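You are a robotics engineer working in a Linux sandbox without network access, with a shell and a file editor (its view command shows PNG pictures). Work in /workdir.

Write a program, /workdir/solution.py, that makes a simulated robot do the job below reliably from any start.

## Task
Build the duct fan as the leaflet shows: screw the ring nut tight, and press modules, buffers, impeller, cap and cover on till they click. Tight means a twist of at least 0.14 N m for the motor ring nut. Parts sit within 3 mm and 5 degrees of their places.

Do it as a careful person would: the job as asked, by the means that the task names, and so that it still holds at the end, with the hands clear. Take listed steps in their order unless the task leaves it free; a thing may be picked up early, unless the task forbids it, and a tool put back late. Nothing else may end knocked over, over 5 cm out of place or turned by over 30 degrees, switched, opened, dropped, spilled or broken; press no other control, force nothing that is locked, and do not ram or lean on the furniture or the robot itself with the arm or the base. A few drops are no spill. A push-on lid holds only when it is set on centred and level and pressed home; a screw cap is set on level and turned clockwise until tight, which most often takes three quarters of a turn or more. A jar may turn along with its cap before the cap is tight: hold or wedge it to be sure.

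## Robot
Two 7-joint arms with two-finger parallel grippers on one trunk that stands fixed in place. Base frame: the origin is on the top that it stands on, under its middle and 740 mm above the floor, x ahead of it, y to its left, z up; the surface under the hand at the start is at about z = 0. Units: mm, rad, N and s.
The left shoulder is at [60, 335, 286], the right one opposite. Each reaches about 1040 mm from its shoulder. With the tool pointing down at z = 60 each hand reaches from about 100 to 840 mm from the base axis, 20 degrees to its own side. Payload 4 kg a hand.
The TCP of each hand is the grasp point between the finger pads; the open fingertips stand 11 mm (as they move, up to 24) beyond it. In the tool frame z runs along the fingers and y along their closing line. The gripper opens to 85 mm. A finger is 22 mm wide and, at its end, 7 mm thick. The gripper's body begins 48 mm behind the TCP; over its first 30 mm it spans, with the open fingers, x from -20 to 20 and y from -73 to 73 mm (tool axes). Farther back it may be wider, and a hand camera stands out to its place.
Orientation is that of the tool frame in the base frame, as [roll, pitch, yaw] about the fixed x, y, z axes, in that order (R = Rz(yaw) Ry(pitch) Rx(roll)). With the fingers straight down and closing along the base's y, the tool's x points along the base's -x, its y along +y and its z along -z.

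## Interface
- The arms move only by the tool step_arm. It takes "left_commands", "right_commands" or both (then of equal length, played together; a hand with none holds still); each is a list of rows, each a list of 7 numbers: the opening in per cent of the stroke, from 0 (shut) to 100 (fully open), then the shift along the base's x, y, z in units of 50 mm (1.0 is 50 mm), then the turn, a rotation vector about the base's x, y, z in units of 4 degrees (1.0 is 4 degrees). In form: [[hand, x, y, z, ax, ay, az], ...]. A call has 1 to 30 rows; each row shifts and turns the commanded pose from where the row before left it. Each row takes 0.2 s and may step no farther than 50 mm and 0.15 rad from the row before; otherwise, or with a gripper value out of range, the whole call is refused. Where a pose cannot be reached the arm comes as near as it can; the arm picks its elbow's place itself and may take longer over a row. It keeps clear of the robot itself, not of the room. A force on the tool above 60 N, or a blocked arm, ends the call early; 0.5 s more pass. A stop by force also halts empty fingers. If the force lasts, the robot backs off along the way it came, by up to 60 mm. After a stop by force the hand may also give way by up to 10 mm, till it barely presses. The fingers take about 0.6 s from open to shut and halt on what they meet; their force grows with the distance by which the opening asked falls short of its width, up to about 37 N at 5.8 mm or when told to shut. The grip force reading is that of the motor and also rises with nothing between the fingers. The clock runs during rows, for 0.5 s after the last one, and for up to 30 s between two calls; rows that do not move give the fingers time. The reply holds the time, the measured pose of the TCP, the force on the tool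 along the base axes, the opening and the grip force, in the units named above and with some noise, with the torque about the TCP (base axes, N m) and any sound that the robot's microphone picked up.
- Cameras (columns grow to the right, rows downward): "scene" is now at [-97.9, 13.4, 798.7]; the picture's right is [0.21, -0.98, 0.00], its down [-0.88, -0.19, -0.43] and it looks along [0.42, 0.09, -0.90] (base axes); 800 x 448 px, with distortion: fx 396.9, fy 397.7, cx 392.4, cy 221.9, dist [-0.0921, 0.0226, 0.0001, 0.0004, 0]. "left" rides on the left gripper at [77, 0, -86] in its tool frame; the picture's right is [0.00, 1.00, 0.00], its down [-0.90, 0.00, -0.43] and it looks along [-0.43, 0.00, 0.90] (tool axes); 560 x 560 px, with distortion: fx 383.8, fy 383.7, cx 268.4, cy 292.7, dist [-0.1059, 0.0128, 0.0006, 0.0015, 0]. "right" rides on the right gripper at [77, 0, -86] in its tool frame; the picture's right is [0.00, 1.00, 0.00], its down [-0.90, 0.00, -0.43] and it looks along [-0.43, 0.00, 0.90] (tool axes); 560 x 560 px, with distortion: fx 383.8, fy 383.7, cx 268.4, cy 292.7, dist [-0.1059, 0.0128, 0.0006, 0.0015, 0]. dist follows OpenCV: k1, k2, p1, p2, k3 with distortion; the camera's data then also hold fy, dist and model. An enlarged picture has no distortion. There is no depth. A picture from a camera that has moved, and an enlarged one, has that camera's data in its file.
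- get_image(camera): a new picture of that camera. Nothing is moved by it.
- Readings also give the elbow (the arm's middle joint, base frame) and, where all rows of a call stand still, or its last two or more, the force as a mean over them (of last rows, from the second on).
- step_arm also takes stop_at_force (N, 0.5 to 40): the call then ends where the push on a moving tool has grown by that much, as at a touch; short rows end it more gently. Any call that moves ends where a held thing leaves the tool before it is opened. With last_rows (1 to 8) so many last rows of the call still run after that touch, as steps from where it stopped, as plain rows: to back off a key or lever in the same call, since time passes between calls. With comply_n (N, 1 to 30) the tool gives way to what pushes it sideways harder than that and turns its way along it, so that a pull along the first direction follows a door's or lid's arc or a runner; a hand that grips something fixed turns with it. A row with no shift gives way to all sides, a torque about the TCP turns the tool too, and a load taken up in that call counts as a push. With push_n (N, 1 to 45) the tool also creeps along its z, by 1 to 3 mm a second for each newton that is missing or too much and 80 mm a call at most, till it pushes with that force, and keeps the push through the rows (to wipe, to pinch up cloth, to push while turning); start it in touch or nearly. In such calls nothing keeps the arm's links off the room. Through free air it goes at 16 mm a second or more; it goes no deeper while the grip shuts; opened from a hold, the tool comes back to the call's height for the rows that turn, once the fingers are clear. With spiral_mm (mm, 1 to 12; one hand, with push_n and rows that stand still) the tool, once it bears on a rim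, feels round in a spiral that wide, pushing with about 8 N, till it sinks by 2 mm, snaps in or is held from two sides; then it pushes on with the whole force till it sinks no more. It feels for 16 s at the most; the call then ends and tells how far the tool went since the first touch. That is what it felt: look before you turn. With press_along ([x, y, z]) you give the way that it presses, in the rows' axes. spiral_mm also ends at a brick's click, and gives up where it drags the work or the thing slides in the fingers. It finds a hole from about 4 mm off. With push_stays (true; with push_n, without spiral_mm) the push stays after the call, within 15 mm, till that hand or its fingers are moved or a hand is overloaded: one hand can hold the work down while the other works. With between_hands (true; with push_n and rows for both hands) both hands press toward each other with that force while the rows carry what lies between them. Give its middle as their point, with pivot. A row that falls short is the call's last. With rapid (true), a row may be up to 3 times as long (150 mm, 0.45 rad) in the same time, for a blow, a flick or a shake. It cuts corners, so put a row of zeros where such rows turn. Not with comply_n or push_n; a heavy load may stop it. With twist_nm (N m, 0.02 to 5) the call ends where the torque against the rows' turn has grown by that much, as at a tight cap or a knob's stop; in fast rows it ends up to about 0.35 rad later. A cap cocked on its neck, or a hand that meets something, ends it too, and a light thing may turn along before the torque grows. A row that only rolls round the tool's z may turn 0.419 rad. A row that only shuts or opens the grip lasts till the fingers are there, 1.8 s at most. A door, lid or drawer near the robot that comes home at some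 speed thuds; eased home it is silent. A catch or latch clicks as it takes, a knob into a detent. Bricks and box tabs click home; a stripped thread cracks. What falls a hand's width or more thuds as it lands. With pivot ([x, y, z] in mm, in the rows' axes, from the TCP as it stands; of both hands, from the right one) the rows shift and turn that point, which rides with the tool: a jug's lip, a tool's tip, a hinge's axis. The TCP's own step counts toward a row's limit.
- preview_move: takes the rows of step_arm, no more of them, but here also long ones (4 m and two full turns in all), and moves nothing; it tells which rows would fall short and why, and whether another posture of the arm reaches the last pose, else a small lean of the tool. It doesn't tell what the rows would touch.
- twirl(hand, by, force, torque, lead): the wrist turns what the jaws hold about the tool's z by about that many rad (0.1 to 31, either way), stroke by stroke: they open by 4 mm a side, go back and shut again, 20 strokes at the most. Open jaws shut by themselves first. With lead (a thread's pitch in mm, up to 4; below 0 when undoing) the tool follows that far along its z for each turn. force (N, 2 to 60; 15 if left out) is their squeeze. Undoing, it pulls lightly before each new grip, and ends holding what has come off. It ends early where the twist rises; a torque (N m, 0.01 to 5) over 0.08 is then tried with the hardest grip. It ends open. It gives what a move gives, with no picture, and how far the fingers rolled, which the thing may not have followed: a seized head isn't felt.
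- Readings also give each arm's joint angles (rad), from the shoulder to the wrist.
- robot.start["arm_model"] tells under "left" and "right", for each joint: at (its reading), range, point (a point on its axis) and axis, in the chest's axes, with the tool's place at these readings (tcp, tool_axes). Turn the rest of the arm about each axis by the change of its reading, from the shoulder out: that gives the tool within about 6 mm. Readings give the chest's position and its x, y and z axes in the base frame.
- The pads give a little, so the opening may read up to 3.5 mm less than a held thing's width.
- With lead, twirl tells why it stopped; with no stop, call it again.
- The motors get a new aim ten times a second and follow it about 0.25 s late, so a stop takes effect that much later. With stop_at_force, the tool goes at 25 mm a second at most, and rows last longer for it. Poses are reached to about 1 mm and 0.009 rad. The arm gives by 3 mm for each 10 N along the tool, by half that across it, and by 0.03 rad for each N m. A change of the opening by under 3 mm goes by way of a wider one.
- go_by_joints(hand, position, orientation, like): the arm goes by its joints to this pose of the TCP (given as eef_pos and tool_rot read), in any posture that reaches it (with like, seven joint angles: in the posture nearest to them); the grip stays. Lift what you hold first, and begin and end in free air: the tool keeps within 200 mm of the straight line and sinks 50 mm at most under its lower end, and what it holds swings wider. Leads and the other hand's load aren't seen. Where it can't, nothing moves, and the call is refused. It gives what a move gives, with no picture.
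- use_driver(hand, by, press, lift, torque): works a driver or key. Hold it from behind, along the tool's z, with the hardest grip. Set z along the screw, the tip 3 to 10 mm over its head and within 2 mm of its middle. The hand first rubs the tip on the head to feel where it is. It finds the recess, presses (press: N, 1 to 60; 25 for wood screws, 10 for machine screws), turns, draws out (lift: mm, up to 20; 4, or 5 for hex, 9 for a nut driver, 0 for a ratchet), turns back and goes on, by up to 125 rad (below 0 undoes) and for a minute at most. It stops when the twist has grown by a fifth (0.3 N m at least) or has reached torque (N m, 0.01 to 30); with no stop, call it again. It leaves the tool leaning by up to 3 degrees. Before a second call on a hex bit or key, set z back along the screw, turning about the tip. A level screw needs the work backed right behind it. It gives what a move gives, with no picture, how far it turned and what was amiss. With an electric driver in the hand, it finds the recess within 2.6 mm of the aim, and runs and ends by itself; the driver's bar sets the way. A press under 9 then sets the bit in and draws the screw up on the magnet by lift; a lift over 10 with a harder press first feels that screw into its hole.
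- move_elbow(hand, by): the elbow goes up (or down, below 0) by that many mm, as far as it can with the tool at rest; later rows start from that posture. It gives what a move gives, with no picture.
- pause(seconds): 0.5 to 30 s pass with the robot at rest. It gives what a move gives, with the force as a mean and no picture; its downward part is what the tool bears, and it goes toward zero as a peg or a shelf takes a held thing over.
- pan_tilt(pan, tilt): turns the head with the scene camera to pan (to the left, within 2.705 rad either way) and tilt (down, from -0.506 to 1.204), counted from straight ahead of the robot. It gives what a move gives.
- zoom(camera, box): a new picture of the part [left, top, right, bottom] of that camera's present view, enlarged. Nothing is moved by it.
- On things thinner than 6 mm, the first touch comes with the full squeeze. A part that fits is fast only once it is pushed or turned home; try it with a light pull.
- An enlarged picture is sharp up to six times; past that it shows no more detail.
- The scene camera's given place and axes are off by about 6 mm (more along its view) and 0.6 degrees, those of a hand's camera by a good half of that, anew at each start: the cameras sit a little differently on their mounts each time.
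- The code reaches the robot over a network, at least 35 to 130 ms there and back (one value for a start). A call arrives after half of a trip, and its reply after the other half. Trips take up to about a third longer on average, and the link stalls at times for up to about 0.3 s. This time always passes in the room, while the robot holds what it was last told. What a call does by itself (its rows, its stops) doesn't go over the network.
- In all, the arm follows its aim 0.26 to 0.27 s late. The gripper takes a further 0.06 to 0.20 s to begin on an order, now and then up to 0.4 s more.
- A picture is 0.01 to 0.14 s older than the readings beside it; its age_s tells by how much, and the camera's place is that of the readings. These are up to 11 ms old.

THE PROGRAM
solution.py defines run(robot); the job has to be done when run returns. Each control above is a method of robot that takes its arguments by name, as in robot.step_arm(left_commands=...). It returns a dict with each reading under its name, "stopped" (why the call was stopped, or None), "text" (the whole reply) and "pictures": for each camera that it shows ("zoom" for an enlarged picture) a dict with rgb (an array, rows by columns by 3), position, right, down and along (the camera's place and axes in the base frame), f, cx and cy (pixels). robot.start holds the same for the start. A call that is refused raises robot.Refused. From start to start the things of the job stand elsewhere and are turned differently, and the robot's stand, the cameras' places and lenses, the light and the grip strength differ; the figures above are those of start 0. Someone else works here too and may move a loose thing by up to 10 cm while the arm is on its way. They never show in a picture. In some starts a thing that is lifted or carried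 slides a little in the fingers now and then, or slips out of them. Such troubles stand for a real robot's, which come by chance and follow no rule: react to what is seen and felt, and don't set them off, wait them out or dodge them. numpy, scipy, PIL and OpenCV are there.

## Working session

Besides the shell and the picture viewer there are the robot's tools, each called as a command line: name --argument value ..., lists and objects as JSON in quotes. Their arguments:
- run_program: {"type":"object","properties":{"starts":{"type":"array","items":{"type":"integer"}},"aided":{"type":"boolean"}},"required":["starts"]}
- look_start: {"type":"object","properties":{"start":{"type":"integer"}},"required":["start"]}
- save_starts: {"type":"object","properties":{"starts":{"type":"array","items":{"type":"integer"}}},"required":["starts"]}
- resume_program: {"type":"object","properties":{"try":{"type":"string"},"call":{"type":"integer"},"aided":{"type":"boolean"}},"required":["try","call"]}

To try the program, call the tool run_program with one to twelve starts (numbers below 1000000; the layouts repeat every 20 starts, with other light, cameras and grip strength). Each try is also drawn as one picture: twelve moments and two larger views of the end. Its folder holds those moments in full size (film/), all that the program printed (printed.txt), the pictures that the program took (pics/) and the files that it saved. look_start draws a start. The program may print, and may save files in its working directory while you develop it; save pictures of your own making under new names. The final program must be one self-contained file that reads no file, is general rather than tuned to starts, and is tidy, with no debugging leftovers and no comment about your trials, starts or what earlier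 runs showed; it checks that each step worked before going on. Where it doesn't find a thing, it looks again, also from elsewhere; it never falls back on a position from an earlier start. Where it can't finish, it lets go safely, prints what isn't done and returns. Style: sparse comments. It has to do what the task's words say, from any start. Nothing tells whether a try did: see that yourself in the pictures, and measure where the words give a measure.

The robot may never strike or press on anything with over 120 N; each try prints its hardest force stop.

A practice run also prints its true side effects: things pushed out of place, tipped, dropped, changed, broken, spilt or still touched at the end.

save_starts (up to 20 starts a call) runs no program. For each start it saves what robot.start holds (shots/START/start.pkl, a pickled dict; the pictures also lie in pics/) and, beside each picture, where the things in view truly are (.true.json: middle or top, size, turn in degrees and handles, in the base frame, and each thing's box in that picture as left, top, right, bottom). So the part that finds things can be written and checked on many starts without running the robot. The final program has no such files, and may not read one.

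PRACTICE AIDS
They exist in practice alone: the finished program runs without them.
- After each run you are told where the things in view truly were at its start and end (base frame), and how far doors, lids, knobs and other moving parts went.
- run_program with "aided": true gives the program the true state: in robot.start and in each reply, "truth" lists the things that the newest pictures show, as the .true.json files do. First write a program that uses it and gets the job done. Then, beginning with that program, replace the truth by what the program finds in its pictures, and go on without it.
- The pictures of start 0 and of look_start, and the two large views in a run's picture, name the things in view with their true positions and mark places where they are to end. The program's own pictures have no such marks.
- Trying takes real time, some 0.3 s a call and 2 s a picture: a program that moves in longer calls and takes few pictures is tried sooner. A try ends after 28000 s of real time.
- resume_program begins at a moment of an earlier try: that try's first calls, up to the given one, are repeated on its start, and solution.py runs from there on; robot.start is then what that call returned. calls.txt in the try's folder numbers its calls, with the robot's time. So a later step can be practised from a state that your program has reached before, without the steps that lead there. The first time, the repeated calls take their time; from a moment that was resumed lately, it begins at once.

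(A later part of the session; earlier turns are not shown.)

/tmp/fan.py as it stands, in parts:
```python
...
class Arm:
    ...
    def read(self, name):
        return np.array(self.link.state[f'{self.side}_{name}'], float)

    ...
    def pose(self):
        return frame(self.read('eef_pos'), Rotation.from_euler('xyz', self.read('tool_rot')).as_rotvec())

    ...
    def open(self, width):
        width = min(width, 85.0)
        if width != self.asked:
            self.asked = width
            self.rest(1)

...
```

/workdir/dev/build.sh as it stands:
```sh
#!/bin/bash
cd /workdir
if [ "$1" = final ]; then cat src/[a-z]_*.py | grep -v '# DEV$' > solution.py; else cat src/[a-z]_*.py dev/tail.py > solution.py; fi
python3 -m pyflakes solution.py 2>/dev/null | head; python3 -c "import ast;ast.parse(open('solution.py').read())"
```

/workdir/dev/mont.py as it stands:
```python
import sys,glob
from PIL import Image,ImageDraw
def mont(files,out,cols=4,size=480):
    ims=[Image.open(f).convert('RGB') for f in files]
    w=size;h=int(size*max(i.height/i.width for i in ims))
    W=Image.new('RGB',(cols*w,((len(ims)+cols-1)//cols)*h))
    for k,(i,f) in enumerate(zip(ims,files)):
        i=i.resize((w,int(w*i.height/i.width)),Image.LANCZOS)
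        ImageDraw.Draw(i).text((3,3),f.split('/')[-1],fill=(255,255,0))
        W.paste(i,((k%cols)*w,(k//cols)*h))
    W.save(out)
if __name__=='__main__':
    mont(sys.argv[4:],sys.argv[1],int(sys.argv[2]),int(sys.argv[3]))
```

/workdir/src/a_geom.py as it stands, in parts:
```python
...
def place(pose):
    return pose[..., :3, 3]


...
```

run_program --starts '[16,9,10,12]' --aided true

```text
start 16: the program ran to its end; ended at 69 s after 36 calls; force stops 0; side effects: none; picture: runs/018_start16/film.png
truly, at the start (base frame, mm): fan motor middle [506.0, -47.0, 49.0], turned -134.0 degrees; air guide ring middle [505.0, 278.0, 28.0], turned -87.0 degrees; motor ring nut middle [490.0, -340.0, 16.0], turned 49.0 degrees; timer module middle [328.0, -169.0, 21.0], turned 125.0 degrees; humidity module middle [566.0, -360.0, 17.0], turned -124.0 degrees; terminal block middle [482.0, -421.0, 21.0], turned 84.0 degrees; rubber buffer middle [241.0, -249.0, 17.0], turned 136.0 degrees; rubber buffer middle [250.0, -411.0, 17.0], turned 17.0 degrees; rubber buffer middle [374.0, -365.0, 17.0], turned 6.0 degrees; rubber buffer middle [427.0, -405.0, 17.0], turned 35.0 degrees; fan impeller middle [465.0, -198.0, 21.0], turned -115.0 degrees; shaft cap middle [303.0, 186.0, 17.0], turned 19.0 degrees; fan grille cover middle [326.0, 434.0, 45.0], turned 165.0 degrees; fan housing middle [325.0, 25.0, 44.0], turned -90.0 degrees; duct fan work board middle [375.0, 25.0, 34.0], turned -90.0 degrees; duct fan leaflet middle [670.0, 25.0, 133.0], turned -90.0 degrees
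truly, at the end (base frame, mm): fan motor middle [506.0, -47.0, 49.0], turned -134.0 degrees; air guide ring middle [505.0, 278.0, 28.0], turned -87.0 degrees; motor ring nut middle [490.0, -340.0, 16.0], turned 49.0 degrees; timer module middle [328.0, -169.0, 21.0], turned 125.0 degrees; humidity module middle [566.0, -360.0, 17.0], turned -124.0 degrees; terminal block middle [482.0, -421.0, 21.0], turned 84.0 degrees; rubber buffer middle [241.0, -249.0, 17.0], turned 136.0 degrees; rubber buffer middle [250.0, -411.0, 17.0], turned 17.0 degrees; rubber buffer middle [374.0, -365.0, 17.0], turned 6.0 degrees; rubber buffer middle [427.0, -405.0, 17.0], turned 35.0 degrees; fan impeller middle [465.0, -198.0, 21.0], turned -115.0 degrees; shaft cap middle [303.0, 186.0, 17.0], turned 19.0 degrees; fan grille cover middle [326.0, 434.0, 45.0], turned 165.0 degrees; fan housing middle [325.0, 25.0, 44.0], turned -90.0 degrees; duct fan work board middle [375.0, 25.0, 34.0], turned -90.0 degrees; duct fan leaflet middle [670.0, 25.0, 133.0], turned -90.0 degrees
y", line 1307, in best_grasp
    relay = 6 + rests(kind, tools[easy], width)[1][:3 if lean(way_up) > 2 else 1].min(0)
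                ~~~~~^^^^^^^^^^^^^^^^^^^^^^^^^^
  File "solution.py", line 1260, in rests
    lying = resting(kind.shape, turns, np.zeros(3))
  File "solution.py", line 605, in resting
    middles = carry(poses, shape.middle)[..., 0, :]
              ~~~~~^^^^^^^^^^^^^^^^^^^^^
  File "solution.py", line 66, in carry
    return points @ np.swapaxes(pose[..., :3, :3], -1, -2) + place(pose)[..., None, :]
           ~~~~~~~~~~~~~~~~~~~~~~~~~~~~~~~~~~~~~~~~~~~~~~~~^~~~~~~~~~~~~~~~~~~~~~~~~~~
ValueError: operands could not be broadcast together with shapes (4,6504,3) (4,6504,1,3) 

calls 36 pics 1 cpu 18

start 9: the program ran to its end; ended at 69 s after 39 calls; force stops 0; side effects: none; picture: runs/018_start9/film.png
truly, at the start (base frame, mm): fan motor middle [277.0, -421.0, 49.0], turned -71.0 degrees; air guide ring middle [490.0, 268.0, 28.0], turned 127.0 degrees; motor ring nut middle [460.0, -421.0, 16.0], turned -169.0 degrees; timer module middle [388.0, -98.0, 21.0], turned 54.0 degrees; humidity module middle [450.0, -275.0, 21.0], turned -143.0 degrees; terminal block middle [205.0, -173.0, 21.0], turned -9.0 degrees; rubber buffer middle [325.0, -233.0, 17.0], turned -44.0 degrees; rubber buffer middle [570.0, -271.0, 8.0], turned 134.0 degrees; rubber buffer middle [450.0, -35.0, 17.0], turned 165.0 degrees; rubber buffer middle [454.0, -77.0, 17.0], turned -74.0 degrees; fan impeller middle [251.0, -301.0, 21.0], turned 179.0 degrees; shaft cap middle [517.0, -28.0, 17.0], turned -109.0 degrees; fan grille cover middle [278.0, 316.0, 45.0], turned 76.0 degrees; fan housing middle [325.0, 25.0, 44.0], turned -90.0 degrees; duct fan work board middle [375.0, 25.0, 34.0], turned -90.0 degrees; duct fan leaflet middle [679.0, 23.0, 133.0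], turned -90.0 degrees
truly, at the end (base frame, mm): fan motor middle [277.0, -421.0, 49.0], turned -71.0 degrees; air guide ring middle [490.0, 268.0, 28.0], turned 127.0 degrees; motor ring nut middle [460.0, -421.0, 16.0], turned -169.0 degrees; timer module middle [388.0, -98.0, 21.0], turned 54.0 degrees; humidity module middle [450.0, -275.0, 21.0], turned -143.0 degrees; terminal block middle [205.0, -173.0, 21.0], turned -9.0 degrees; rubber buffer middle [325.0, -233.0, 17.0], turned -44.0 degrees; rubber buffer middle [570.0, -271.0, 8.0], turned 134.0 degrees; rubber buffer middle [450.0, -35.0, 17.0], turned 165.0 degrees; rubber buffer middle [454.0, -77.0, 17.0], turned -74.0 degrees; fan impeller middle [251.0, -301.0, 21.0], turned 179.0 degrees; shaft cap middle [517.0, -28.0, 17.0], turned -109.0 degrees; fan grille cover middle [278.0, 316.0, 45.0], turned 76.0 degrees; fan housing middle [325.0, 25.0, 44.0], turned -90.0 degrees; duct fan work board middle [375.0, 25.0, 34.0], turned -90.0 degrees
y", line 1307, in best_grasp
    relay = 6 + rests(kind, tools[easy], width)[1][:3 if lean(way_up) > 2 else 1].min(0)
                ~~~~~^^^^^^^^^^^^^^^^^^^^^^^^^^
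  File "solution.py", line 1260, in rests
    lying = resting(kind.shape, turns, np.zeros(3))
  File "solution.py", line 605, in resting
    middles = carry(poses, shape.middle)[..., 0, :]
              ~~~~~^^^^^^^^^^^^^^^^^^^^^
  File "solution.py", line 66, in carry
    return points @ np.swapaxes(pose[..., :3, :3], -1, -2) + place(pose)[..., None, :]
           ~~~~~~~~~~~~~~~~~~~~~~~~~~~~~~~~~~~~~~~~~~~~~~~~^~~~~~~~~~~~~~~~~~~~~~~~~~~
ValueError: operands could not be broadcast together with shapes (4,6504,3) (4,6504,1,3) 

calls 39 pics 1 cpu 17

start 10: the program ran to its end; ended at 77 s after 35 calls; force stops 0; side effects: none; picture: runs/018_start10/film.png
truly, at the start (base frame, mm): fan motor middle [173.0, -126.0, 44.0], turned -165.0 degrees; air guide ring middle [427.0, 198.0, 28.0], turned 98.0 degrees; motor ring nut middle [208.0, -411.0, 15.0], turned 1.0 degrees; timer module middle [312.0, -273.0, 21.0], turned 17.0 degrees; humidity module middle [467.0, 11.0, 21.0], turned 12.0 degrees; terminal block middle [509.0, -372.0, 21.0], turned 107.0 degrees; rubber buffer middle [323.0, -203.0, 17.0], turned 105.0 degrees; rubber buffer middle [291.0, -350.0, 17.0], turned 165.0 degrees; rubber buffer middle [405.0, -402.0, 17.0], turned -70.0 degrees; rubber buffer middle [202.0, -357.0, 17.0], turned 179.0 degrees; fan impeller middle [569.0, -271.0, 19.0], turned -142.0 degrees; shaft cap middle [523.0, 64.0, 17.0], turned 156.0 degrees; fan grille cover middle [285.0, 412.0, 45.0], turned 145.0 degrees; fan housing middle [325.0, 25.0, 44.0], turned -90.0 degrees; duct fan leaflet middle [681.0, 53.0, 133.0], turned -90.0 degrees; duct fan work board middle [375.0, 25.0, 34.0], turned -90.0 degrees
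truly, at the end (base frame, mm): fan motor middle [173.0, -126.0, 44.0], turned -165.0 degrees; air guide ring middle [427.0, 198.0, 28.0], turned 98.0 degrees; motor ring nut middle [208.0, -411.0, 15.0], turned 1.0 degrees; timer module middle [312.0, -273.0, 21.0], turned 17.0 degrees; humidity module middle [467.0, 11.0, 21.0], turned 12.0 degrees; terminal block middle [509.0, -372.0, 21.0], turned 107.0 degrees; rubber buffer middle [323.0, -203.0, 17.0], turned 105.0 degrees; rubber buffer middle [291.0, -350.0, 17.0], turned 165.0 degrees; rubber buffer middle [405.0, -402.0, 17.0], turned -70.0 degrees; rubber buffer middle [202.0, -357.0, 17.0], turned 179.0 degrees; fan impeller middle [569.0, -271.0, 19.0], turned -142.0 degrees; shaft cap middle [523.0, 64.0, 17.0], turned 156.0 degrees; fan grille cover middle [285.0, 412.0, 45.0], turned 145.0 degrees; fan housing middle [325.0, 25.0, 44.0], turned -90.0 degrees; duct fan work board middle [375.0, 25.0, 34.0], turned -90.0 degrees
y", line 1307, in best_grasp
    relay = 6 + rests(kind, tools[easy], width)[1][:3 if lean(way_up) > 2 else 1].min(0)
                ~~~~~^^^^^^^^^^^^^^^^^^^^^^^^^^
  File "solution.py", line 1260, in rests
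    lying = resting(kind.shape, turns, np.zeros(3))
  File "solution.py", line 605, in resting
    middles = carry(poses, shape.middle)[..., 0, :]
              ~~~~~^^^^^^^^^^^^^^^^^^^^^
  File "solution.py", line 66, in carry
    return points @ np.swapaxes(pose[..., :3, :3], -1, -2) + place(pose)[..., None, :]
           ~~~~~~~~~~~~~~~~~~~~~~~~~~~~~~~~~~~~~~~~~~~~~~~~^~~~~~~~~~~~~~~~~~~~~~~~~~~
ValueError: operands could not be broadcast together with shapes (4,6468,3) (4,6468,1,3) 

calls 35 pics 1 cpu 25

start 12: the program ran to its end; ended at 74 s after 39 calls; force stops 0; side effects: none; picture: runs/018_start12/film.png
truly, at the start (base frame, mm): fan motor middle [429.0, -393.0, 49.0], turned -148.0 degrees; air guide ring middle [485.0, 88.0, 28.0], turned 11.0 degrees; motor ring nut middle [350.0, -358.0, 16.0], turned 84.0 degrees; timer module middle [365.0, -275.0, 21.0], turned -116.0 degrees; humidity module middle [239.0, -411.0, 21.0], turned 120.0 degrees; terminal block middle [442.0, -329.0, 21.0], turned 78.0 degrees; rubber buffer middle [374.0, -92.0, 17.0], turned -109.0 degrees; rubber buffer middle [252.0, -342.0, 17.0], turned 96.0 degrees; rubber buffer middle [452.0, -47.0, 17.0], turned -93.0 degrees; rubber buffer middle [296.0, -258.0, 17.0], turned -115.0 degrees; fan impeller middle [204.0, -184.0, 21.0], turned 162.0 degrees; shaft cap middle [493.0, 214.0, 17.0], turned -5.0 degrees; fan grille cover middle [315.0, 442.0, 45.0], turned -123.0 degrees; fan housing middle [325.0, 25.0, 44.0], turned -90.0 degrees; duct fan work board middle [375.0, 25.0, 34.0], turned -90.0 degrees; duct fan leaflet middle [671.0, 37.0, 133.0], turned -91.0 degrees
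truly, at the end (base frame, mm): fan motor middle [429.0, -393.0, 49.0], turned -148.0 degrees; air guide ring middle [485.0, 88.0, 28.0], turned 11.0 degrees; motor ring nut middle [350.0, -358.0, 16.0], turned 84.0 degrees; timer module middle [365.0, -275.0, 21.0], turned -116.0 degrees; humidity module middle [239.0, -411.0, 21.0], turned 120.0 degrees; terminal block middle [442.0, -329.0, 21.0], turned 78.0 degrees; rubber buffer middle [374.0, -92.0, 17.0], turned -109.0 degrees; rubber buffer middle [252.0, -342.0, 17.0], turned 96.0 degrees; rubber buffer middle [452.0, -47.0, 17.0], turned -93.0 degrees; rubber buffer middle [296.0, -258.0, 17.0], turned -115.0 degrees; fan impeller middle [204.0, -184.0, 21.0], turned 162.0 degrees; shaft cap middle [493.0, 214.0, 17.0], turned -5.0 degrees; fan grille cover middle [315.0, 442.0, 45.0], turned -123.0 degrees; fan housing middle [325.0, 25.0, 44.0], turned -90.0 degrees; duct fan work board middle [375.0, 25.0, 34.0], turned -90.0 degrees
y", line 1307, in best_grasp
    relay = 6 + rests(kind, tools[easy], width)[1][:3 if lean(way_up) > 2 else 1].min(0)
                ~~~~~^^^^^^^^^^^^^^^^^^^^^^^^^^
  File "solution.py", line 1260, in rests
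    lying = resting(kind.shape, turns, np.zeros(3))
  File "solution.py", line 605, in resting
    middles = carry(poses, shape.middle)[..., 0, :]
              ~~~~~^^^^^^^^^^^^^^^^^^^^^
  File "solution.py", line 66, in carry
    return points @ np.swapaxes(pose[..., :3, :3], -1, -2) + place(pose)[..., None, :]
           ~~~~~~~~~~~~~~~~~~~~~~~~~~~~~~~~~~~~~~~~~~~~~~~~^~~~~~~~~~~~~~~~~~~~~~~~~~~
ValueError: operands could not be broadcast together with shapes (4,6504,3) (4,6504,1,3) 

calls 39 pics 1 cpu 17
```

```bash
cd /workdir; python3 - <<'E'
p='src/a_geom.py'; s=open(p).read()
s=s.replace("return points @ np.swapaxes(pose[..., :3, :3], -1, -2) + place(pose)[..., None, :]","return np.atleast_2d(points) @ np.swapaxes(pose[..., :3, :3], -1, -2) + place(pose)[..., None, :]")
open(p,'w').write(s)
E
dev/build.sh; cut -c1-330 runs/018_start16/log.txt | head -70
```

```text
[   0 t=   0.0 cpu=    0] FIND_HOUSING 
[   1 t=   1.1 cpu=    0]     pan_tilt {'pan': 0.0, 'tilt': 1.15}
[   2 t=   1.1 cpu=    0]     get_image {'camera': 'scene'}
[   3 t=   1.1 cpu=    0]     zoom {'camera': 'scene', 'box': [73, 50, 712, 409]}
[   4 t=   1.1 cpu=    3]     zoom {'camera': 'scene', 'box': [284, 127, 482, 239]}
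[   4 t=   1.1 cpu=    3] housing [325.39  19.18   0.  ]
[   4 t=   1.1 cpu=    3] CALIBRATE 
[   5 t=   8.2 cpu=    3]     go_by_joints right {'hand': 'right', 'position': '[ 374. -412.  390.]'} -> pos [ 374.  -412.   390.1] F [-0.6 -0.7  0.4] Tz -0.01 open 85.3 q7 1.6  
[   6 t=  10.4 cpu=    3]     go_by_joints left {'hand': 'left', 'position': '[312.  20. 393.]'} -> pos [311.5  19.7 392.6] F [ 0.  -0.2 -0.4] Tz -0.01 open 85.2 q7 2.243  
[   7 t=  10.4 cpu=    3]     zoom {'camera': 'left', 'box': [165, 93, 369, 297]}
[   8 t=  16.6 cpu=    4]     go_by_joints left {'hand': 'left', 'position': '[458.  96. 292.]'} -> pos [458.4  95.7 291.8] F [ 0.2  0.2 -0.2] Tz -0.01 open 85.2 q7 0.714  
[   9 t=  16.6 cpu=    4]     zoom {'camera': 'left', 'box': [218, 77, 449, 307]}
[  10 t=  20.5 cpu=    5]     go_by_joints left {'hand': 'left', 'position': '[332. 201. 317.]'} -> pos [332.6 200.5 317. ] F [ 1.2 -1.1  0.2] Tz -0.01 open 85.2 q7 0.03  
[  11 t=  20.5 cpu=    5]     zoom {'camera': 'left', 'box': [235, 86, 451, 303]}
[  12 t=  25.1 cpu=    6]     go_by_joints left {'hand': 'left', 'position': '[339. -92. 315.]'} -> pos [339.1 -92.3 314.8] F [ 0.2 -0.6  1.1] Tz 0.01 open 85.2 q7 0.932  
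[  13 t=  25.1 cpu=    6]     zoom {'camera': 'left', 'box': [224, 67, 463, 305]}
[  13 t=  25.1 cpu=    7] calibrated left [324.48  24.79  -1.37] [ 0.    0.   -0.16] [-2.53 -1.49  0.06] [ 0.17 -0.33  0.24]
[  13 t=  25.1 cpu=    7] CALIBRATE 
[  14 t=  30.8 cpu=    7]     go_by_joints left {'hand': 'left', 'position': '[360. 451. 390.]'} -> pos [360.2 451.2 390. ] F [ 0.5  0.4 -1.1] Tz -0.02 open 85.2 q7 0.019  
[  15 t=  33.5 cpu=    8]     go_by_joints right {'hand': 'right', 'position': '[312.  22. 392.]'} -> pos [312.   22.  392.1] F [-0.5 -0.3 -0.8] Tz -0.02 open 85.3 q7 1.934  
[  16 t=  33.5 cpu=    8]     zoom {'camera': 'right', 'box': [173, 97, 370, 295]}
[  17 t=  39.5 cpu=    9]     go_by_joints right {'hand': 'right', 'position': '[435. -87. 291.]'} -> pos [435.5 -87.1 291.3] F [-0.5 -0.8  0.1] Tz -0.03 open 85.3 q7 0.511  
[  18 t=  39.5 cpu=    9]     zoom {'camera': 'right', 'box': [88, 74, 325, 312]}
[  19 t=  44.0 cpu=   10]     go_by_joints right {'hand': 'right', 'position': '[ 289. -158.  316.]'} -> pos [ 288.5 -158.5  316.6] F [ 0.3  0.2 -0.2] Tz 0.01 open 85.3 q7 -0.449  
[  20 t=  44.0 cpu=   10]     zoom {'camera': 'right', 'box': [86, 92, 299, 305]}
[  21 t=  48.8 cpu=   11]     go_by_joints right {'hand': 'right', 'position': '[235.  86. 314.]'} -> pos [235.1  86.8 313.9] F [0.1 0.  0.5] Tz 0.02 open 85.3 q7 0.552  
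[  22 t=  48.8 cpu=   11]     zoom {'camera': 'right', 'box': [223, 68, 461, 306]}
[  22 t=  48.8 cpu=   12] calibrated right [324.75  25.51   0.31] [ 0.    0.   -0.01] [ 2.11 -3.27 -9.03] [-0.   -0.05 -0.1 ]
[  22 t=  48.8 cpu=   12] SURVEY ['motor', 'ring nut', 'terminal block', 'humidity module', 'timer module', 'rubber buffer', 'impeller', 'shaft cap', 'air guide ring', 'cover']
[  23 t=  54.4 cpu=   12]     go_by_joints right {'hand': 'right', 'position': '[ 375. -405.  390.]'} -> pos [ 374.7 -405.7  390. ] F [-0.2 -0.5  0.7] Tz -0.02 open 85.3 q7 0.019  
[  24 t=  55.5 cpu=   12]     pan_tilt {'pan': 0.0, 'tilt': 1.15}
[  25 t=  55.5 cpu=   12]     get_image {'camera': 'scene'}
[  26 t=  55.5 cpu=   12]     zoom {'camera': 'scene', 'box': [445, 201, 735, 363]}
[  27 t=  55.5 cpu=   12]     zoom {'camera': 'scene', 'box': [235, 201, 525, 363]}
[  28 t=  55.5 cpu=   12]     zoom {'camera': 'scene', 'box': [29, 201, 318, 363]}
[  29 t=  55.5 cpu=   12]     zoom {'camera': 'scene', 'box': [443, 79, 689, 217]}
[  30 t=  55.5 cpu=   12]     zoom {'camera': 'scene', 'box': [258, 79, 504, 217]}
[  31 t=  55.5 cpu=   12]     zoom {'camera': 'scene', 'box': [77, 79, 323, 217]}
[  31 t=  55.5 cpu=   16]   loose impeller mid [ 467.15 -198.39   21.07] lean 0.0 err [ 2.15 -0.39  0.07] true tilt 0
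[  31 t=  55.5 cpu=   16]   loose terminal block mid [ 486.34 -423.33   20.41] lean 0.0 err [ 4.34 -2.33 -0.59] true tilt 0
[  31 t=  55.5 cpu=   16]   loose humidity module mid [ 569.31 -361.56   16.38] lean 158.9 err [ 3.31 -1.56 -0.62] true tilt 22
[  31 t=  55.5 cpu=   16]   loose timer module mid [ 329.46 -169.74   20.35] lean 0.0 err [ 1.46 -0.74 -0.65] true tilt 0
[  31 t=  55.5 cpu=   16]   loose shaft cap mid [302.09 185.72  16.  ] lean 0.0 err [-0.91 -0.28 -1.  ] true tilt 0
[  31 t=  55.5 cpu=   16]   loose cover mid [323.5  433.18  44.23] lean 0.1 err [-2.5  -0.82 -0.77] true tilt 0
[  31 t=  55.5 cpu=   16]   loose air guide ring mid [504.33 278.64  27.56] lean 0.1 err [-0.67  0.64 -0.44] true tilt 0
[  31 t=  55.5 cpu=   16]   loose ring nut mid [ 493.78 -341.63   15.6 ] lean 0.0 err [ 3.78 -1.63 -0.4 ] true tilt 0
[  31 t=  55.5 cpu=   16]   loose motor mid [507.47 -46.71  48.26] lean 0.0 err [ 1.47  0.29 -0.74] true tilt 0
[  31 t=  55.5 cpu=   16]   loose rubber buffer mid [ 430.86 -407.36   16.9 ] lean 0.0 err [ 3.86 -2.36 -0.1 ] true tilt 0
[  31 t=  55.5 cpu=   16]   loose rubber buffer mid [ 252.62 -413.52   16.9 ] lean 0.0 err [ 2.62 -2.52 -0.1 ] true tilt 0
[  31 t=  55.5 cpu=   16]   loose rubber buffer mid [ 377.15 -367.06   16.9 ] lean 0.0 err [ 3.15 -2.06 -0.1 ] true tilt 0
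[  31 t=  55.5 cpu=   16]   loose rubber buffer mid [ 242.71 -250.41   16.9 ] lean 0.0 err [ 1.71 -1.41 -0.1 ] true tilt 0
[  31 t=  55.5 cpu=   16] FIT_ONE ============================== motor
[  31 t=  55.5 cpu=   16] INSPECT motor
[  32 t=  63.7 cpu=   16]     go_by_joints right {'hand': 'right', 'position': '[ 366. -131.  306.]'} -> pos [ 366.1 -130.9  305.5] F [-1.1  0.   0.2] Tz 0.01 open 85.3 q7 0.766  
[  33 t=  65.5 cpu=   16]     go_by_joints right {'hand': 'right', 'position': '[462. -70. 161.]'} -> pos [461.8 -70.1 161.1] F [-0.4 -0.2  0.5] Tz -0.03 open 85.3 q7 0.764  
[  34 t=  65.5 cpu=   16]     zoom {'camera': 'right', 'box': [225, 90, 450, 315]}
[  35 t=  69.1 cpu=   17]     go_by_joints right {'hand': 'right', 'position': '[ 459. -112.  142.]'} -> pos [ 459.5 -112.6  141.8] F [ 1.2 -0.3 -0.3] Tz -0.02 open 85.3 q7 -0.093  
[  36 t=  69.1 cpu=   17]     zoom {'camera': 'right', 'box': [96, 95, 319, 318]}
[  36 t=  69.1 cpu=   17] = inspected True right motor sup 0.60 ev 135 d001_inspect_motor mid [505.81 -46.39  48.25] lean 0.0 err [-0.19  0.61 -0.75] true tilt 0
[  36 t=  69.1 cpu=   18] Traceback (most recent call last):
  File "solution.py", line 1735, in run
    _run0(robot)
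    ~~~~~^^^^^^^
  File "solution.py", line 1589, in run
    job.fit_one(kind)
    ~~~~~~~~~~~^^^^^^
  File "solution.py", line 1679, in g
    r = f(self, *a, **k)
  File "solution.py", line 1571, in fit_one
    grasp = best_grasp(self.world, part, failed)
```

run_program --starts '[16]' --aided true

```text
start 16: the program ran to its end; ended at 1793 s after 1149 calls; force stops 0; side effects: none; picture: runs/019_start16/film.png
truly, at the start (base frame, mm): fan motor middle [506.0, -47.0, 49.0], turned -134.0 degrees; air guide ring middle [505.0, 278.0, 28.0], turned -87.0 degrees; motor ring nut middle [490.0, -340.0, 16.0], turned 49.0 degrees; timer module middle [328.0, -169.0, 21.0], turned 125.0 degrees; humidity module middle [566.0, -360.0, 17.0], turned -124.0 degrees; terminal block middle [482.0, -421.0, 21.0], turned 84.0 degrees; rubber buffer middle [241.0, -249.0, 17.0], turned 136.0 degrees; rubber buffer middle [250.0, -411.0, 17.0], turned 17.0 degrees; rubber buffer middle [374.0, -365.0, 17.0], turned 6.0 degrees; rubber buffer middle [427.0, -405.0, 17.0], turned 35.0 degrees; fan impeller middle [465.0, -198.0, 21.0], turned -115.0 degrees; shaft cap middle [303.0, 186.0, 17.0], turned 19.0 degrees; fan grille cover middle [326.0, 434.0, 45.0], turned 165.0 degrees; fan housing middle [325.0, 25.0, 44.0], turned -90.0 degrees; duct fan work board middle [375.0, 25.0, 34.0], turned -90.0 degrees; duct fan leaflet middle [670.0, 25.0, 133.0], turned -90.0 degrees
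truly, at the end (base frame, mm): fan motor middle [325.0, 25.0, 72.0], turned 123.0 degrees; air guide ring middle [326.0, 25.0, 87.0], turned -161.0 degrees; motor ring nut middle [325.0, 25.0, 72.0], turned -50.0 degrees; timer module middle [326.0, 92.0, 80.0], turned 90.0 degrees; humidity module middle [325.0, -42.0, 80.0], turned -90.0 degrees; terminal block middle [392.0, 25.0, 80.0], turned 90.0 degrees; rubber buffer middle [391.0, -41.0, 76.0], turned 143.0 degrees; fan impeller middle [325.0, 25.0, 92.0], turned -109.0 degrees; shaft cap middle [325.0, 25.0, 112.0], turned 4.0 degrees; fan grille cover middle [325.0, 25.0, 104.0], turned 90.0 degrees
motor: the motor is not home
motor: the motor does not go in
motor: the motor has slid in the fingers
motor: the motor is not home
motor: the motor is not home
motor: the motor is not home
shaft cap: the shaft cap has slid in the fingers
The fan is built.
calls 1149 pics 184 cpu 177
```

```bash
cd /workdir; ls runs/019_start16 | head -5; grep -v '\]     ' runs/019_start16/log.txt | sed -n '22,140p' | cut -c1-230
```

```text
calls.txt
d001_inspect_motor.jpg
d002_load_motor.jpg
d003_load_motor.jpg
d004_housing.jpg
[  31 t=  57.1 cpu=   16] INSPECT motor
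[  36 t=  70.3 cpu=   17] = inspected True right motor sup 0.61 ev 137 d001_inspect_motor mid [505.68 -46.66  48.25] lean 0.0 err [-0.32  0.34 -0.75] true tilt 0
[  36 t=  70.3 cpu=   24] best_grasp 7.0 s
[  36 t=  70.3 cpu=   24] TAKE motor right cost 1.5 width 6 opening 22 tool lean 0 held lean 0 [-6.    0.   75.16]
[  45 t=  96.0 cpu=   24] MEASURE_LOAD 
[  46 t=  96.0 cpu=   24] = load motor sup 0.37 ev 11 d002_load_motor in tool [-5.24  0.04 75.17] [ -0.05   0.15 -30.  ] mid [505.25 -48.36 153.9 ] lean 0.1 err [ 0.25 -0.36 -0.1 ] true tilt 0
[  46 t=  96.0 cpu=   24] INSERT 
[  46 t=  96.0 cpu=   24] AIM 
[  47 t=  98.4 cpu=   24] MEASURE_LOAD 
[  48 t=  98.4 cpu=   25] = load motor sup 0.45 ev 24 d003_load_motor in tool [-5.29  0.1  75.15] [ -0.09   0.27 -30.  ] mid [324.49  25.31 168.22] lean 0.1 err [ 0.49 -0.69  0.22] true tilt 0
[  48 t=  98.4 cpu=   25] MEASURE_HOUSING 
[  49 t=  98.4 cpu=   26] = housing True right sup 0.58 ev 138 d004_housing [325.04  25.17   0.5 ] [ 0.   -0.01 -0.11] [[325.0, 25.0, 44.0]]
[  51 t= 103.9 cpu=   26] MEASURE_LOAD 
[  52 t= 103.9 cpu=   26] = load motor sup 0.55 ev 38 d005_load_motor in tool [-4.57  0.07 75.16] [ -0.06   0.15 -30.  ] mid [323.66  26.25 117.01] lean 0.1 err [-0.34  0.25  0.01] true tilt 0
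[  52 t= 103.9 cpu=   26] MEASURE_HOUSING 
[  53 t= 103.9 cpu=   27] = housing True right sup 0.59 ev 145 d006_housing [324.85  25.02   0.31] [ 0.01 -0.02 -0.12] [[325.0, 25.0, 44.0]]
[  65 t= 123.2 cpu=   27] CHECK_FIT 
[  65 t= 123.2 cpu=   27] MEASURE_HOUSING 
[  66 t= 123.2 cpu=   27] = housing True right sup 0.61 ev 145 d007_housing [325.18  25.05   0.28] [ 0.02 -0.02 -0.1 ] [[325.0, 25.0, 44.0]]
[  67 t= 123.2 cpu=   28] check_fit TROUBLE the motor is not home
[  67 t= 123.2 cpu=   28] = check motor clicked False sup 0.47 ev 23 d008_check_motor [-1.5   0.91  2.53] 0.1 mid [323.59  25.85  75.06] lean 0.2 err [-1.41  0.85  2.06] true tilt 0
[  67 t= 123.2 cpu=   28] insert TROUBLE the motor is not home
[  67 t= 123.2 cpu=   28] PRINT motor: the motor is not home
[  68 t= 128.0 cpu=   28] INSPECT motor
[  72 t= 133.4 cpu=   28] = inspected True left motor sup 0.68 ev 109 d009_inspect_motor mid [324.3   25.25  72.09] lean 0.0 err [-0.7   0.25 -0.91] true tilt 0
[  72 t= 133.4 cpu=   31] best_grasp 3.2 s
[  72 t= 133.4 cpu=   31] TAKE motor left cost 0.3 width 6 opening 22 tool lean 0 held lean 0 [ 0.   -0.   75.16]
[  84 t= 151.4 cpu=   32] MEASURE_LOAD 
[  85 t= 151.4 cpu=   32] = load motor sup 0.41 ev 16 d010_load_motor in tool [-0.88  0.83 64.18] [  6.53   2.63 119.38] mid [319.99  27.95 165.28] lean 5.7 err [-3.01  2.95 10.28] true tilt 0
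[  85 t= 151.4 cpu=   32] PUT_ASIDE 
[  90 t= 164.0 cpu=   32] INSPECT motor
[  94 t= 167.5 cpu=   33] = inspected True left motor sup 0.70 ev 177 d011_inspect_motor mid [ 151.18 -175.78   39.25] lean 0.0 err [-0.82  0.22 -0.75] true tilt 0
[  94 t= 167.5 cpu=   36] best_grasp 3.1 s
[  94 t= 167.5 cpu=   36] TAKE motor left cost 0.6 width 6 opening 22 tool lean 0 held lean 0 [ 0.   -0.   75.16]
[ 103 t= 184.6 cpu=   36] MEASURE_LOAD 
[ 104 t= 184.6 cpu=   36] = load motor sup 0.67 ev 61 d012_load_motor in tool [-0.45  1.09 75.23] [   0.7     0.39 -179.95] mid [ 149.42 -178.12  154.62] lean 0.4 err [-0.58 -1.12 -0.38] true tilt 0
[ 104 t= 184.6 cpu=   36] INSERT 
[ 104 t= 184.6 cpu=   36] AIM 
[ 105 t= 187.2 cpu=   36] MEASURE_LOAD 
[ 106 t= 187.2 cpu=   37] = load motor sup 0.31 ev 2 d013_load_motor in tool [-3.84  1.1  68.25] [   2.27    0.09 -179.96] mid [322.42  23.06 173.38] lean 1.2 err [-1.58 -3.94  6.38] true tilt 0
[ 106 t= 187.2 cpu=   37] MEASURE_HOUSING 
[ 107 t= 187.2 cpu=   38] = housing True left sup 0.59 ev 147 d014_housing [323.44  24.07  -0.68] [0.01 0.02 0.24] [[324.0, 25.0, 44.0]]
[ 111 t= 195.0 cpu=   38] MEASURE_LOAD 
[ 112 t= 195.0 cpu=   38] = load motor sup 0.51 ev 31 d015_load_motor in tool [ 1.04  0.7  61.2 ] [  7.23  -0.41 179.78] mid [323.31  24.28 123.77] lean 6.2 err [-1.69 -2.72 13.77] true tilt 2
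[ 112 t= 195.0 cpu=   38] MEASURE_HOUSING 
[ 113 t= 195.0 cpu=   39] = housing True left sup 0.56 ev 123 d016_housing [323.65  23.72  -0.76] [0.03 0.03 0.23] [[324.0, 25.0, 44.0]]
[ 122 t= 224.6 cpu=   39] insert TROUBLE the motor does not go in
[ 122 t= 224.6 cpu=   39] PRINT motor: the motor does not go in
[ 122 t= 224.6 cpu=   39] PUT_ASIDE 
[ 128 t= 238.1 cpu=   39] INSPECT motor
[ 132 t= 242.7 cpu=   40] = inspected True left motor sup 0.72 ev 182 d017_inspect_motor mid [ 151.17 -174.56   39.25] lean 0.0 err [-0.83 -0.56 -0.75] true tilt 0
[ 132 t= 242.7 cpu=   42] best_grasp 2.9 s
[ 132 t= 242.7 cpu=   42] TAKE motor left cost 0.9 width 6 opening 22 tool lean 0 held lean 0 [ 0.   -0.   75.16]
[ 140 t= 260.4 cpu=   43] MEASURE_LOAD 
[ 141 t= 260.4 cpu=   43] = load motor sup 0.31 ev 1 d018_load_motor in tool [-0.17  0.05 75.41] [-0.05 -0.07 60.  ] mid [ 151.   -173.57  153.84] lean 0.1 err [ 0.    0.43 -0.16] true tilt 0
[ 141 t= 260.4 cpu=   43] INSERT 
[ 141 t= 260.4 cpu=   43] AIM 
[ 142 t= 263.1 cpu=   43] MEASURE_LOAD 
[ 143 t= 263.1 cpu=   44] = load motor sup 0.38 ev 12 d019_load_motor in tool [-0.19  0.8  64.76] [ 3.99  5.13 59.45] mid [323.31  28.38 176.78] lean 6.1 err [-0.69  4.38  9.78] true tilt 0
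[ 143 t= 263.1 cpu=   44] MEASURE_HOUSING 
[ 144 t= 263.1 cpu=   44] = housing True left sup 0.58 ev 131 d020_housing [325.29  26.27  -0.67] [0.02 0.02 0.28] [[326.0, 26.0, 44.0]]
[ 144 t= 263.1 cpu=   44] aim TROUBLE the motor has slid in the fingers
[ 144 t= 263.1 cpu=   44] insert TROUBLE the motor has slid in the fingers
[ 144 t= 263.1 cpu=   44] PRINT motor: the motor has slid in the fingers
[ 144 t= 263.1 cpu=   44] PUT_ASIDE 
[ 149 t= 276.3 cpu=   44] INSPECT motor
[ 153 t= 280.2 cpu=   45] = inspected True left motor sup 0.70 ev 170 d021_inspect_motor mid [ 149.4  -176.     39.25] lean 0.0 err [ 0.4   0.   -0.75] true tilt 0
[ 153 t= 280.2 cpu=   48] best_grasp 3.3 s
[ 153 t= 280.2 cpu=   48] TAKE motor left cost 1.1 width 6 opening 22 tool lean 0 held lean 0 [ 0.   -0.   75.16]
[ 165 t= 299.9 cpu=   48] MEASURE_LOAD 
[ 166 t= 299.9 cpu=   49] = load motor sup 0.55 ev 39 d022_load_motor in tool [-0.85  0.   75.43] [-0.02 -0.15 15.  ] mid [ 149.53 -176.27  154.32] lean 0.1 err [-0.47  0.73  0.32] true tilt 0
[ 166 t= 299.9 cpu=   49] INSERT 
[ 166 t= 299.9 cpu=   49] AIM 
[ 167 t= 302.4 cpu=   49] MEASURE_LOAD 
[ 168 t= 302.4 cpu=   49] = load motor sup 0.55 ev 40 d023_load_motor in tool [-0.68  0.02 75.48] [-0.05 -0.38 15.  ] mid [324.92  26.   166.47] lean 0.3 err [-0.08 -0.    0.47] true tilt 0
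[ 168 t= 302.4 cpu=   49] MEASURE_HOUSING 
[ 169 t= 302.4 cpu=   49] = housing True left sup 0.60 ev 146 d024_housing [325.58  25.91  -0.55] [0.02 0.02 0.24] [[326.0, 26.0, 44.0]]
[ 171 t= 307.4 cpu=   50] MEASURE_LOAD 
[ 172 t= 307.4 cpu=   50] = load motor sup 0.33 ev 4 d025_load_motor in tool [-0.84  0.07 75.48] [-0.09 -0.52 15.  ] mid [325.02  26.49 116.87] lean 0.3 err [ 0.02 -0.51  0.87] true tilt 1
[ 172 t= 307.4 cpu=   50] MEASURE_HOUSING 
[ 173 t= 307.4 cpu=   51] = housing True left sup 0.61 ev 149 d026_housing [325.84  26.1   -0.78] [0.01 0.01 0.28] [[326.0, 26.0, 44.0]]
[ 188 t= 329.8 cpu=   51] CHECK_FIT 
[ 188 t= 329.8 cpu=   51] MEASURE_HOUSING 
[ 189 t= 329.8 cpu=   51] = housing True left sup 0.62 ev 145 d027_housing [325.74  25.98  -0.87] [0.   0.01 0.28] [[326.0, 26.0, 44.0]]
[ 190 t= 329.8 cpu=   51] check_fit TROUBLE the motor is not home
[ 190 t= 329.8 cpu=   51] = check motor clicked False sup 0.45 ev 25 d028_check_motor [-1.26 -0.58  4.37] 0.7 mid [324.21  25.2   75.74] lean 0.7 err [-1.79 -0.8   2.74] true tilt 0
[ 190 t= 329.8 cpu=   51] insert TROUBLE the motor is not home
[ 190 t= 329.8 cpu=   51] PRINT motor: the motor is not home
[ 190 t= 329.8 cpu=   51] INSPECT motor
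[ 194 t= 334.3 cpu=   52] = inspected True left motor sup 0.68 ev 103 d029_inspect_motor mid [325.79  26.52  71.62] lean 0.0 err [-0.21  0.52 -1.38] true tilt 0
[ 194 t= 334.3 cpu=   55] best_grasp 3.0 s
[ 194 t= 334.3 cpu=   55] TAKE motor left cost 1.1 width 6 opening 22 tool lean 0 held lean 0 [ 0.    0.   75.16]
[ 206 t= 359.8 cpu=   55] MEASURE_LOAD 
[ 207 t= 359.8 cpu=   56] = load motor sup 0.43 ev 21 d030_load_motor in tool [-0.49  0.06 75.61] [   0.02   -0.03 -120.  ] mid [325.06  23.46 155.44] lean 0.2 err [-0.94 -1.54 -1.56] true tilt 0
[ 207 t= 359.8 cpu=   56] INSERT 
[ 207 t= 359.8 cpu=   56] AIM 
[ 208 t= 361.3 cpu=   56] MEASURE_LOAD 
[ 209 t= 361.3 cpu=   56] = load motor sup 0.60 ev 46 d031_load_motor in tool [-0.83  0.06 75.6 ] [   0.08   -0.05 -120.  ] mid [325.82  25.39 166.65] lean 0.2 err [-0.18 -1.61 -1.35] true tilt 0
[ 209 t= 361.3 cpu=   56] MEASURE_HOUSING 
[ 210 t= 361.3 cpu=   56] = housing True left sup 0.59 ev 144 d032_housing [325.12  24.47  -0.73] [0.01 0.02 0.27] [[326.0, 26.0, 44.0]]
[ 216 t= 370.3 cpu=   56] MEASURE_LOAD 
[ 217 t= 370.3 cpu=   57] = load motor sup 0.61 ev 47 d033_load_motor in tool [-0.59  0.08 75.58] [   0.07   -0.03 -120.  ] mid [325.28  24.62 118.07] lean 0.1 err [-0.72 -1.38 -0.93] true tilt 0
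[ 217 t= 370.3 cpu=   57] MEASURE_HOUSING 
[ 218 t= 370.3 cpu=   57] = housing True left sup 0.59 ev 141 d034_housing [325.16  24.64  -0.65] [0.03 0.04 0.26] [[326.0, 26.0, 44.0]]
[ 228 t= 387.8 cpu=   57] CHECK_FIT 
[ 228 t= 387.8 cpu=   57] MEASURE_HOUSING 
[ 229 t= 387.8 cpu=   58] = housing True left sup 0.62 ev 153 d035_housing [324.4   24.89  -0.66] [0.04 0.05 0.25] [[325.0, 26.0, 44.0]]
[ 230 t= 387.8 cpu=   58] check_fit TROUBLE the motor is not home
[ 230 t= 387.8 cpu=   58] = check motor clicked False sup 0.53 ev 32 d036_check_motor [0.97 1.73 2.73] 0.4 mid [325.42  26.33  74.32] lean 0.4 err [0.42 0.33 1.32] true tilt 0
[ 230 t= 387.8 cpu=   58] insert TROUBLE the motor is not home
[ 230 t= 387.8 cpu=   58] PRINT motor: the motor is not home
[ 230 t= 387.8 cpu=   58] INSPECT motor
[ 234 t= 392.5 cpu=   58] = inspected True left motor sup 0.71 ev 109 d037_inspect_motor mid [324.37  24.95  71.32] lean 0.0 err [-0.63 -1.05 -1.68] true tilt 0
[ 234 t= 392.5 cpu=   61] best_grasp 3.0 s
[ 234 t= 392.5 cpu=   61] TAKE motor left cost 1.4 width 6 opening 22 tool lean 0 held lean 0 [ 0.    0.   75.16]
[ 246 t= 410.9 cpu=   62] MEASURE_LOAD 
[ 247 t= 410.9 cpu=   62] = load motor sup 0.54 ev 37 d038_load_motor in tool [-0.02  0.05 75.53] [  0.12  -0.13 -90.  ] mid [325.26  26.15 153.02] lean 0.0 err [ 0.26 -0.85 -0.98] true tilt 0
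[ 247 t= 410.9 cpu=   62] INSERT 
[ 247 t= 410.9 cpu=   62] AIM 
```

View /workdir/runs/019_start16/film.png

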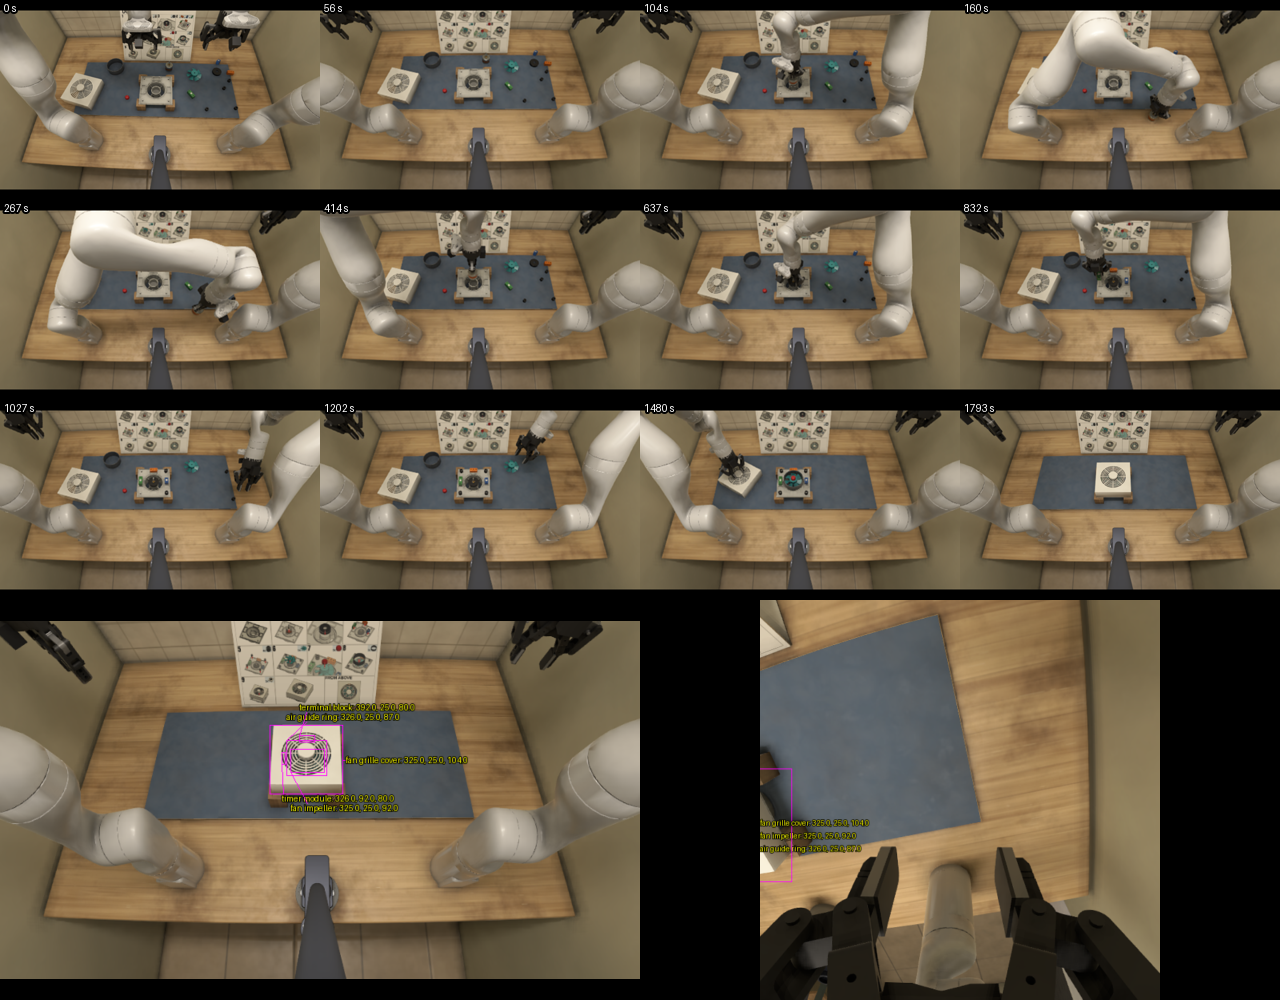

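```bash
cd /workdir/runs/019_start16; ls -l --time-style=full-iso | awk '{print $7,$9}' | sort | sed -n '2p;$p'; ls -l --time-style=full-iso /workdir/solution.py; python3 ../../dev/mont.py /workdir/pics/m1.png 4 400 d002* d003* d005* d008* d010* d013* d015* d018* d019* d025* d028* d036*
```

```text
00:00:00.000000000 calls.txt
20:21:21.876129756 film
-rw-r--r-- 1 agent agent 81999 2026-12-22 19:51:59.512208902 +0000 /workdir/solution.py
```

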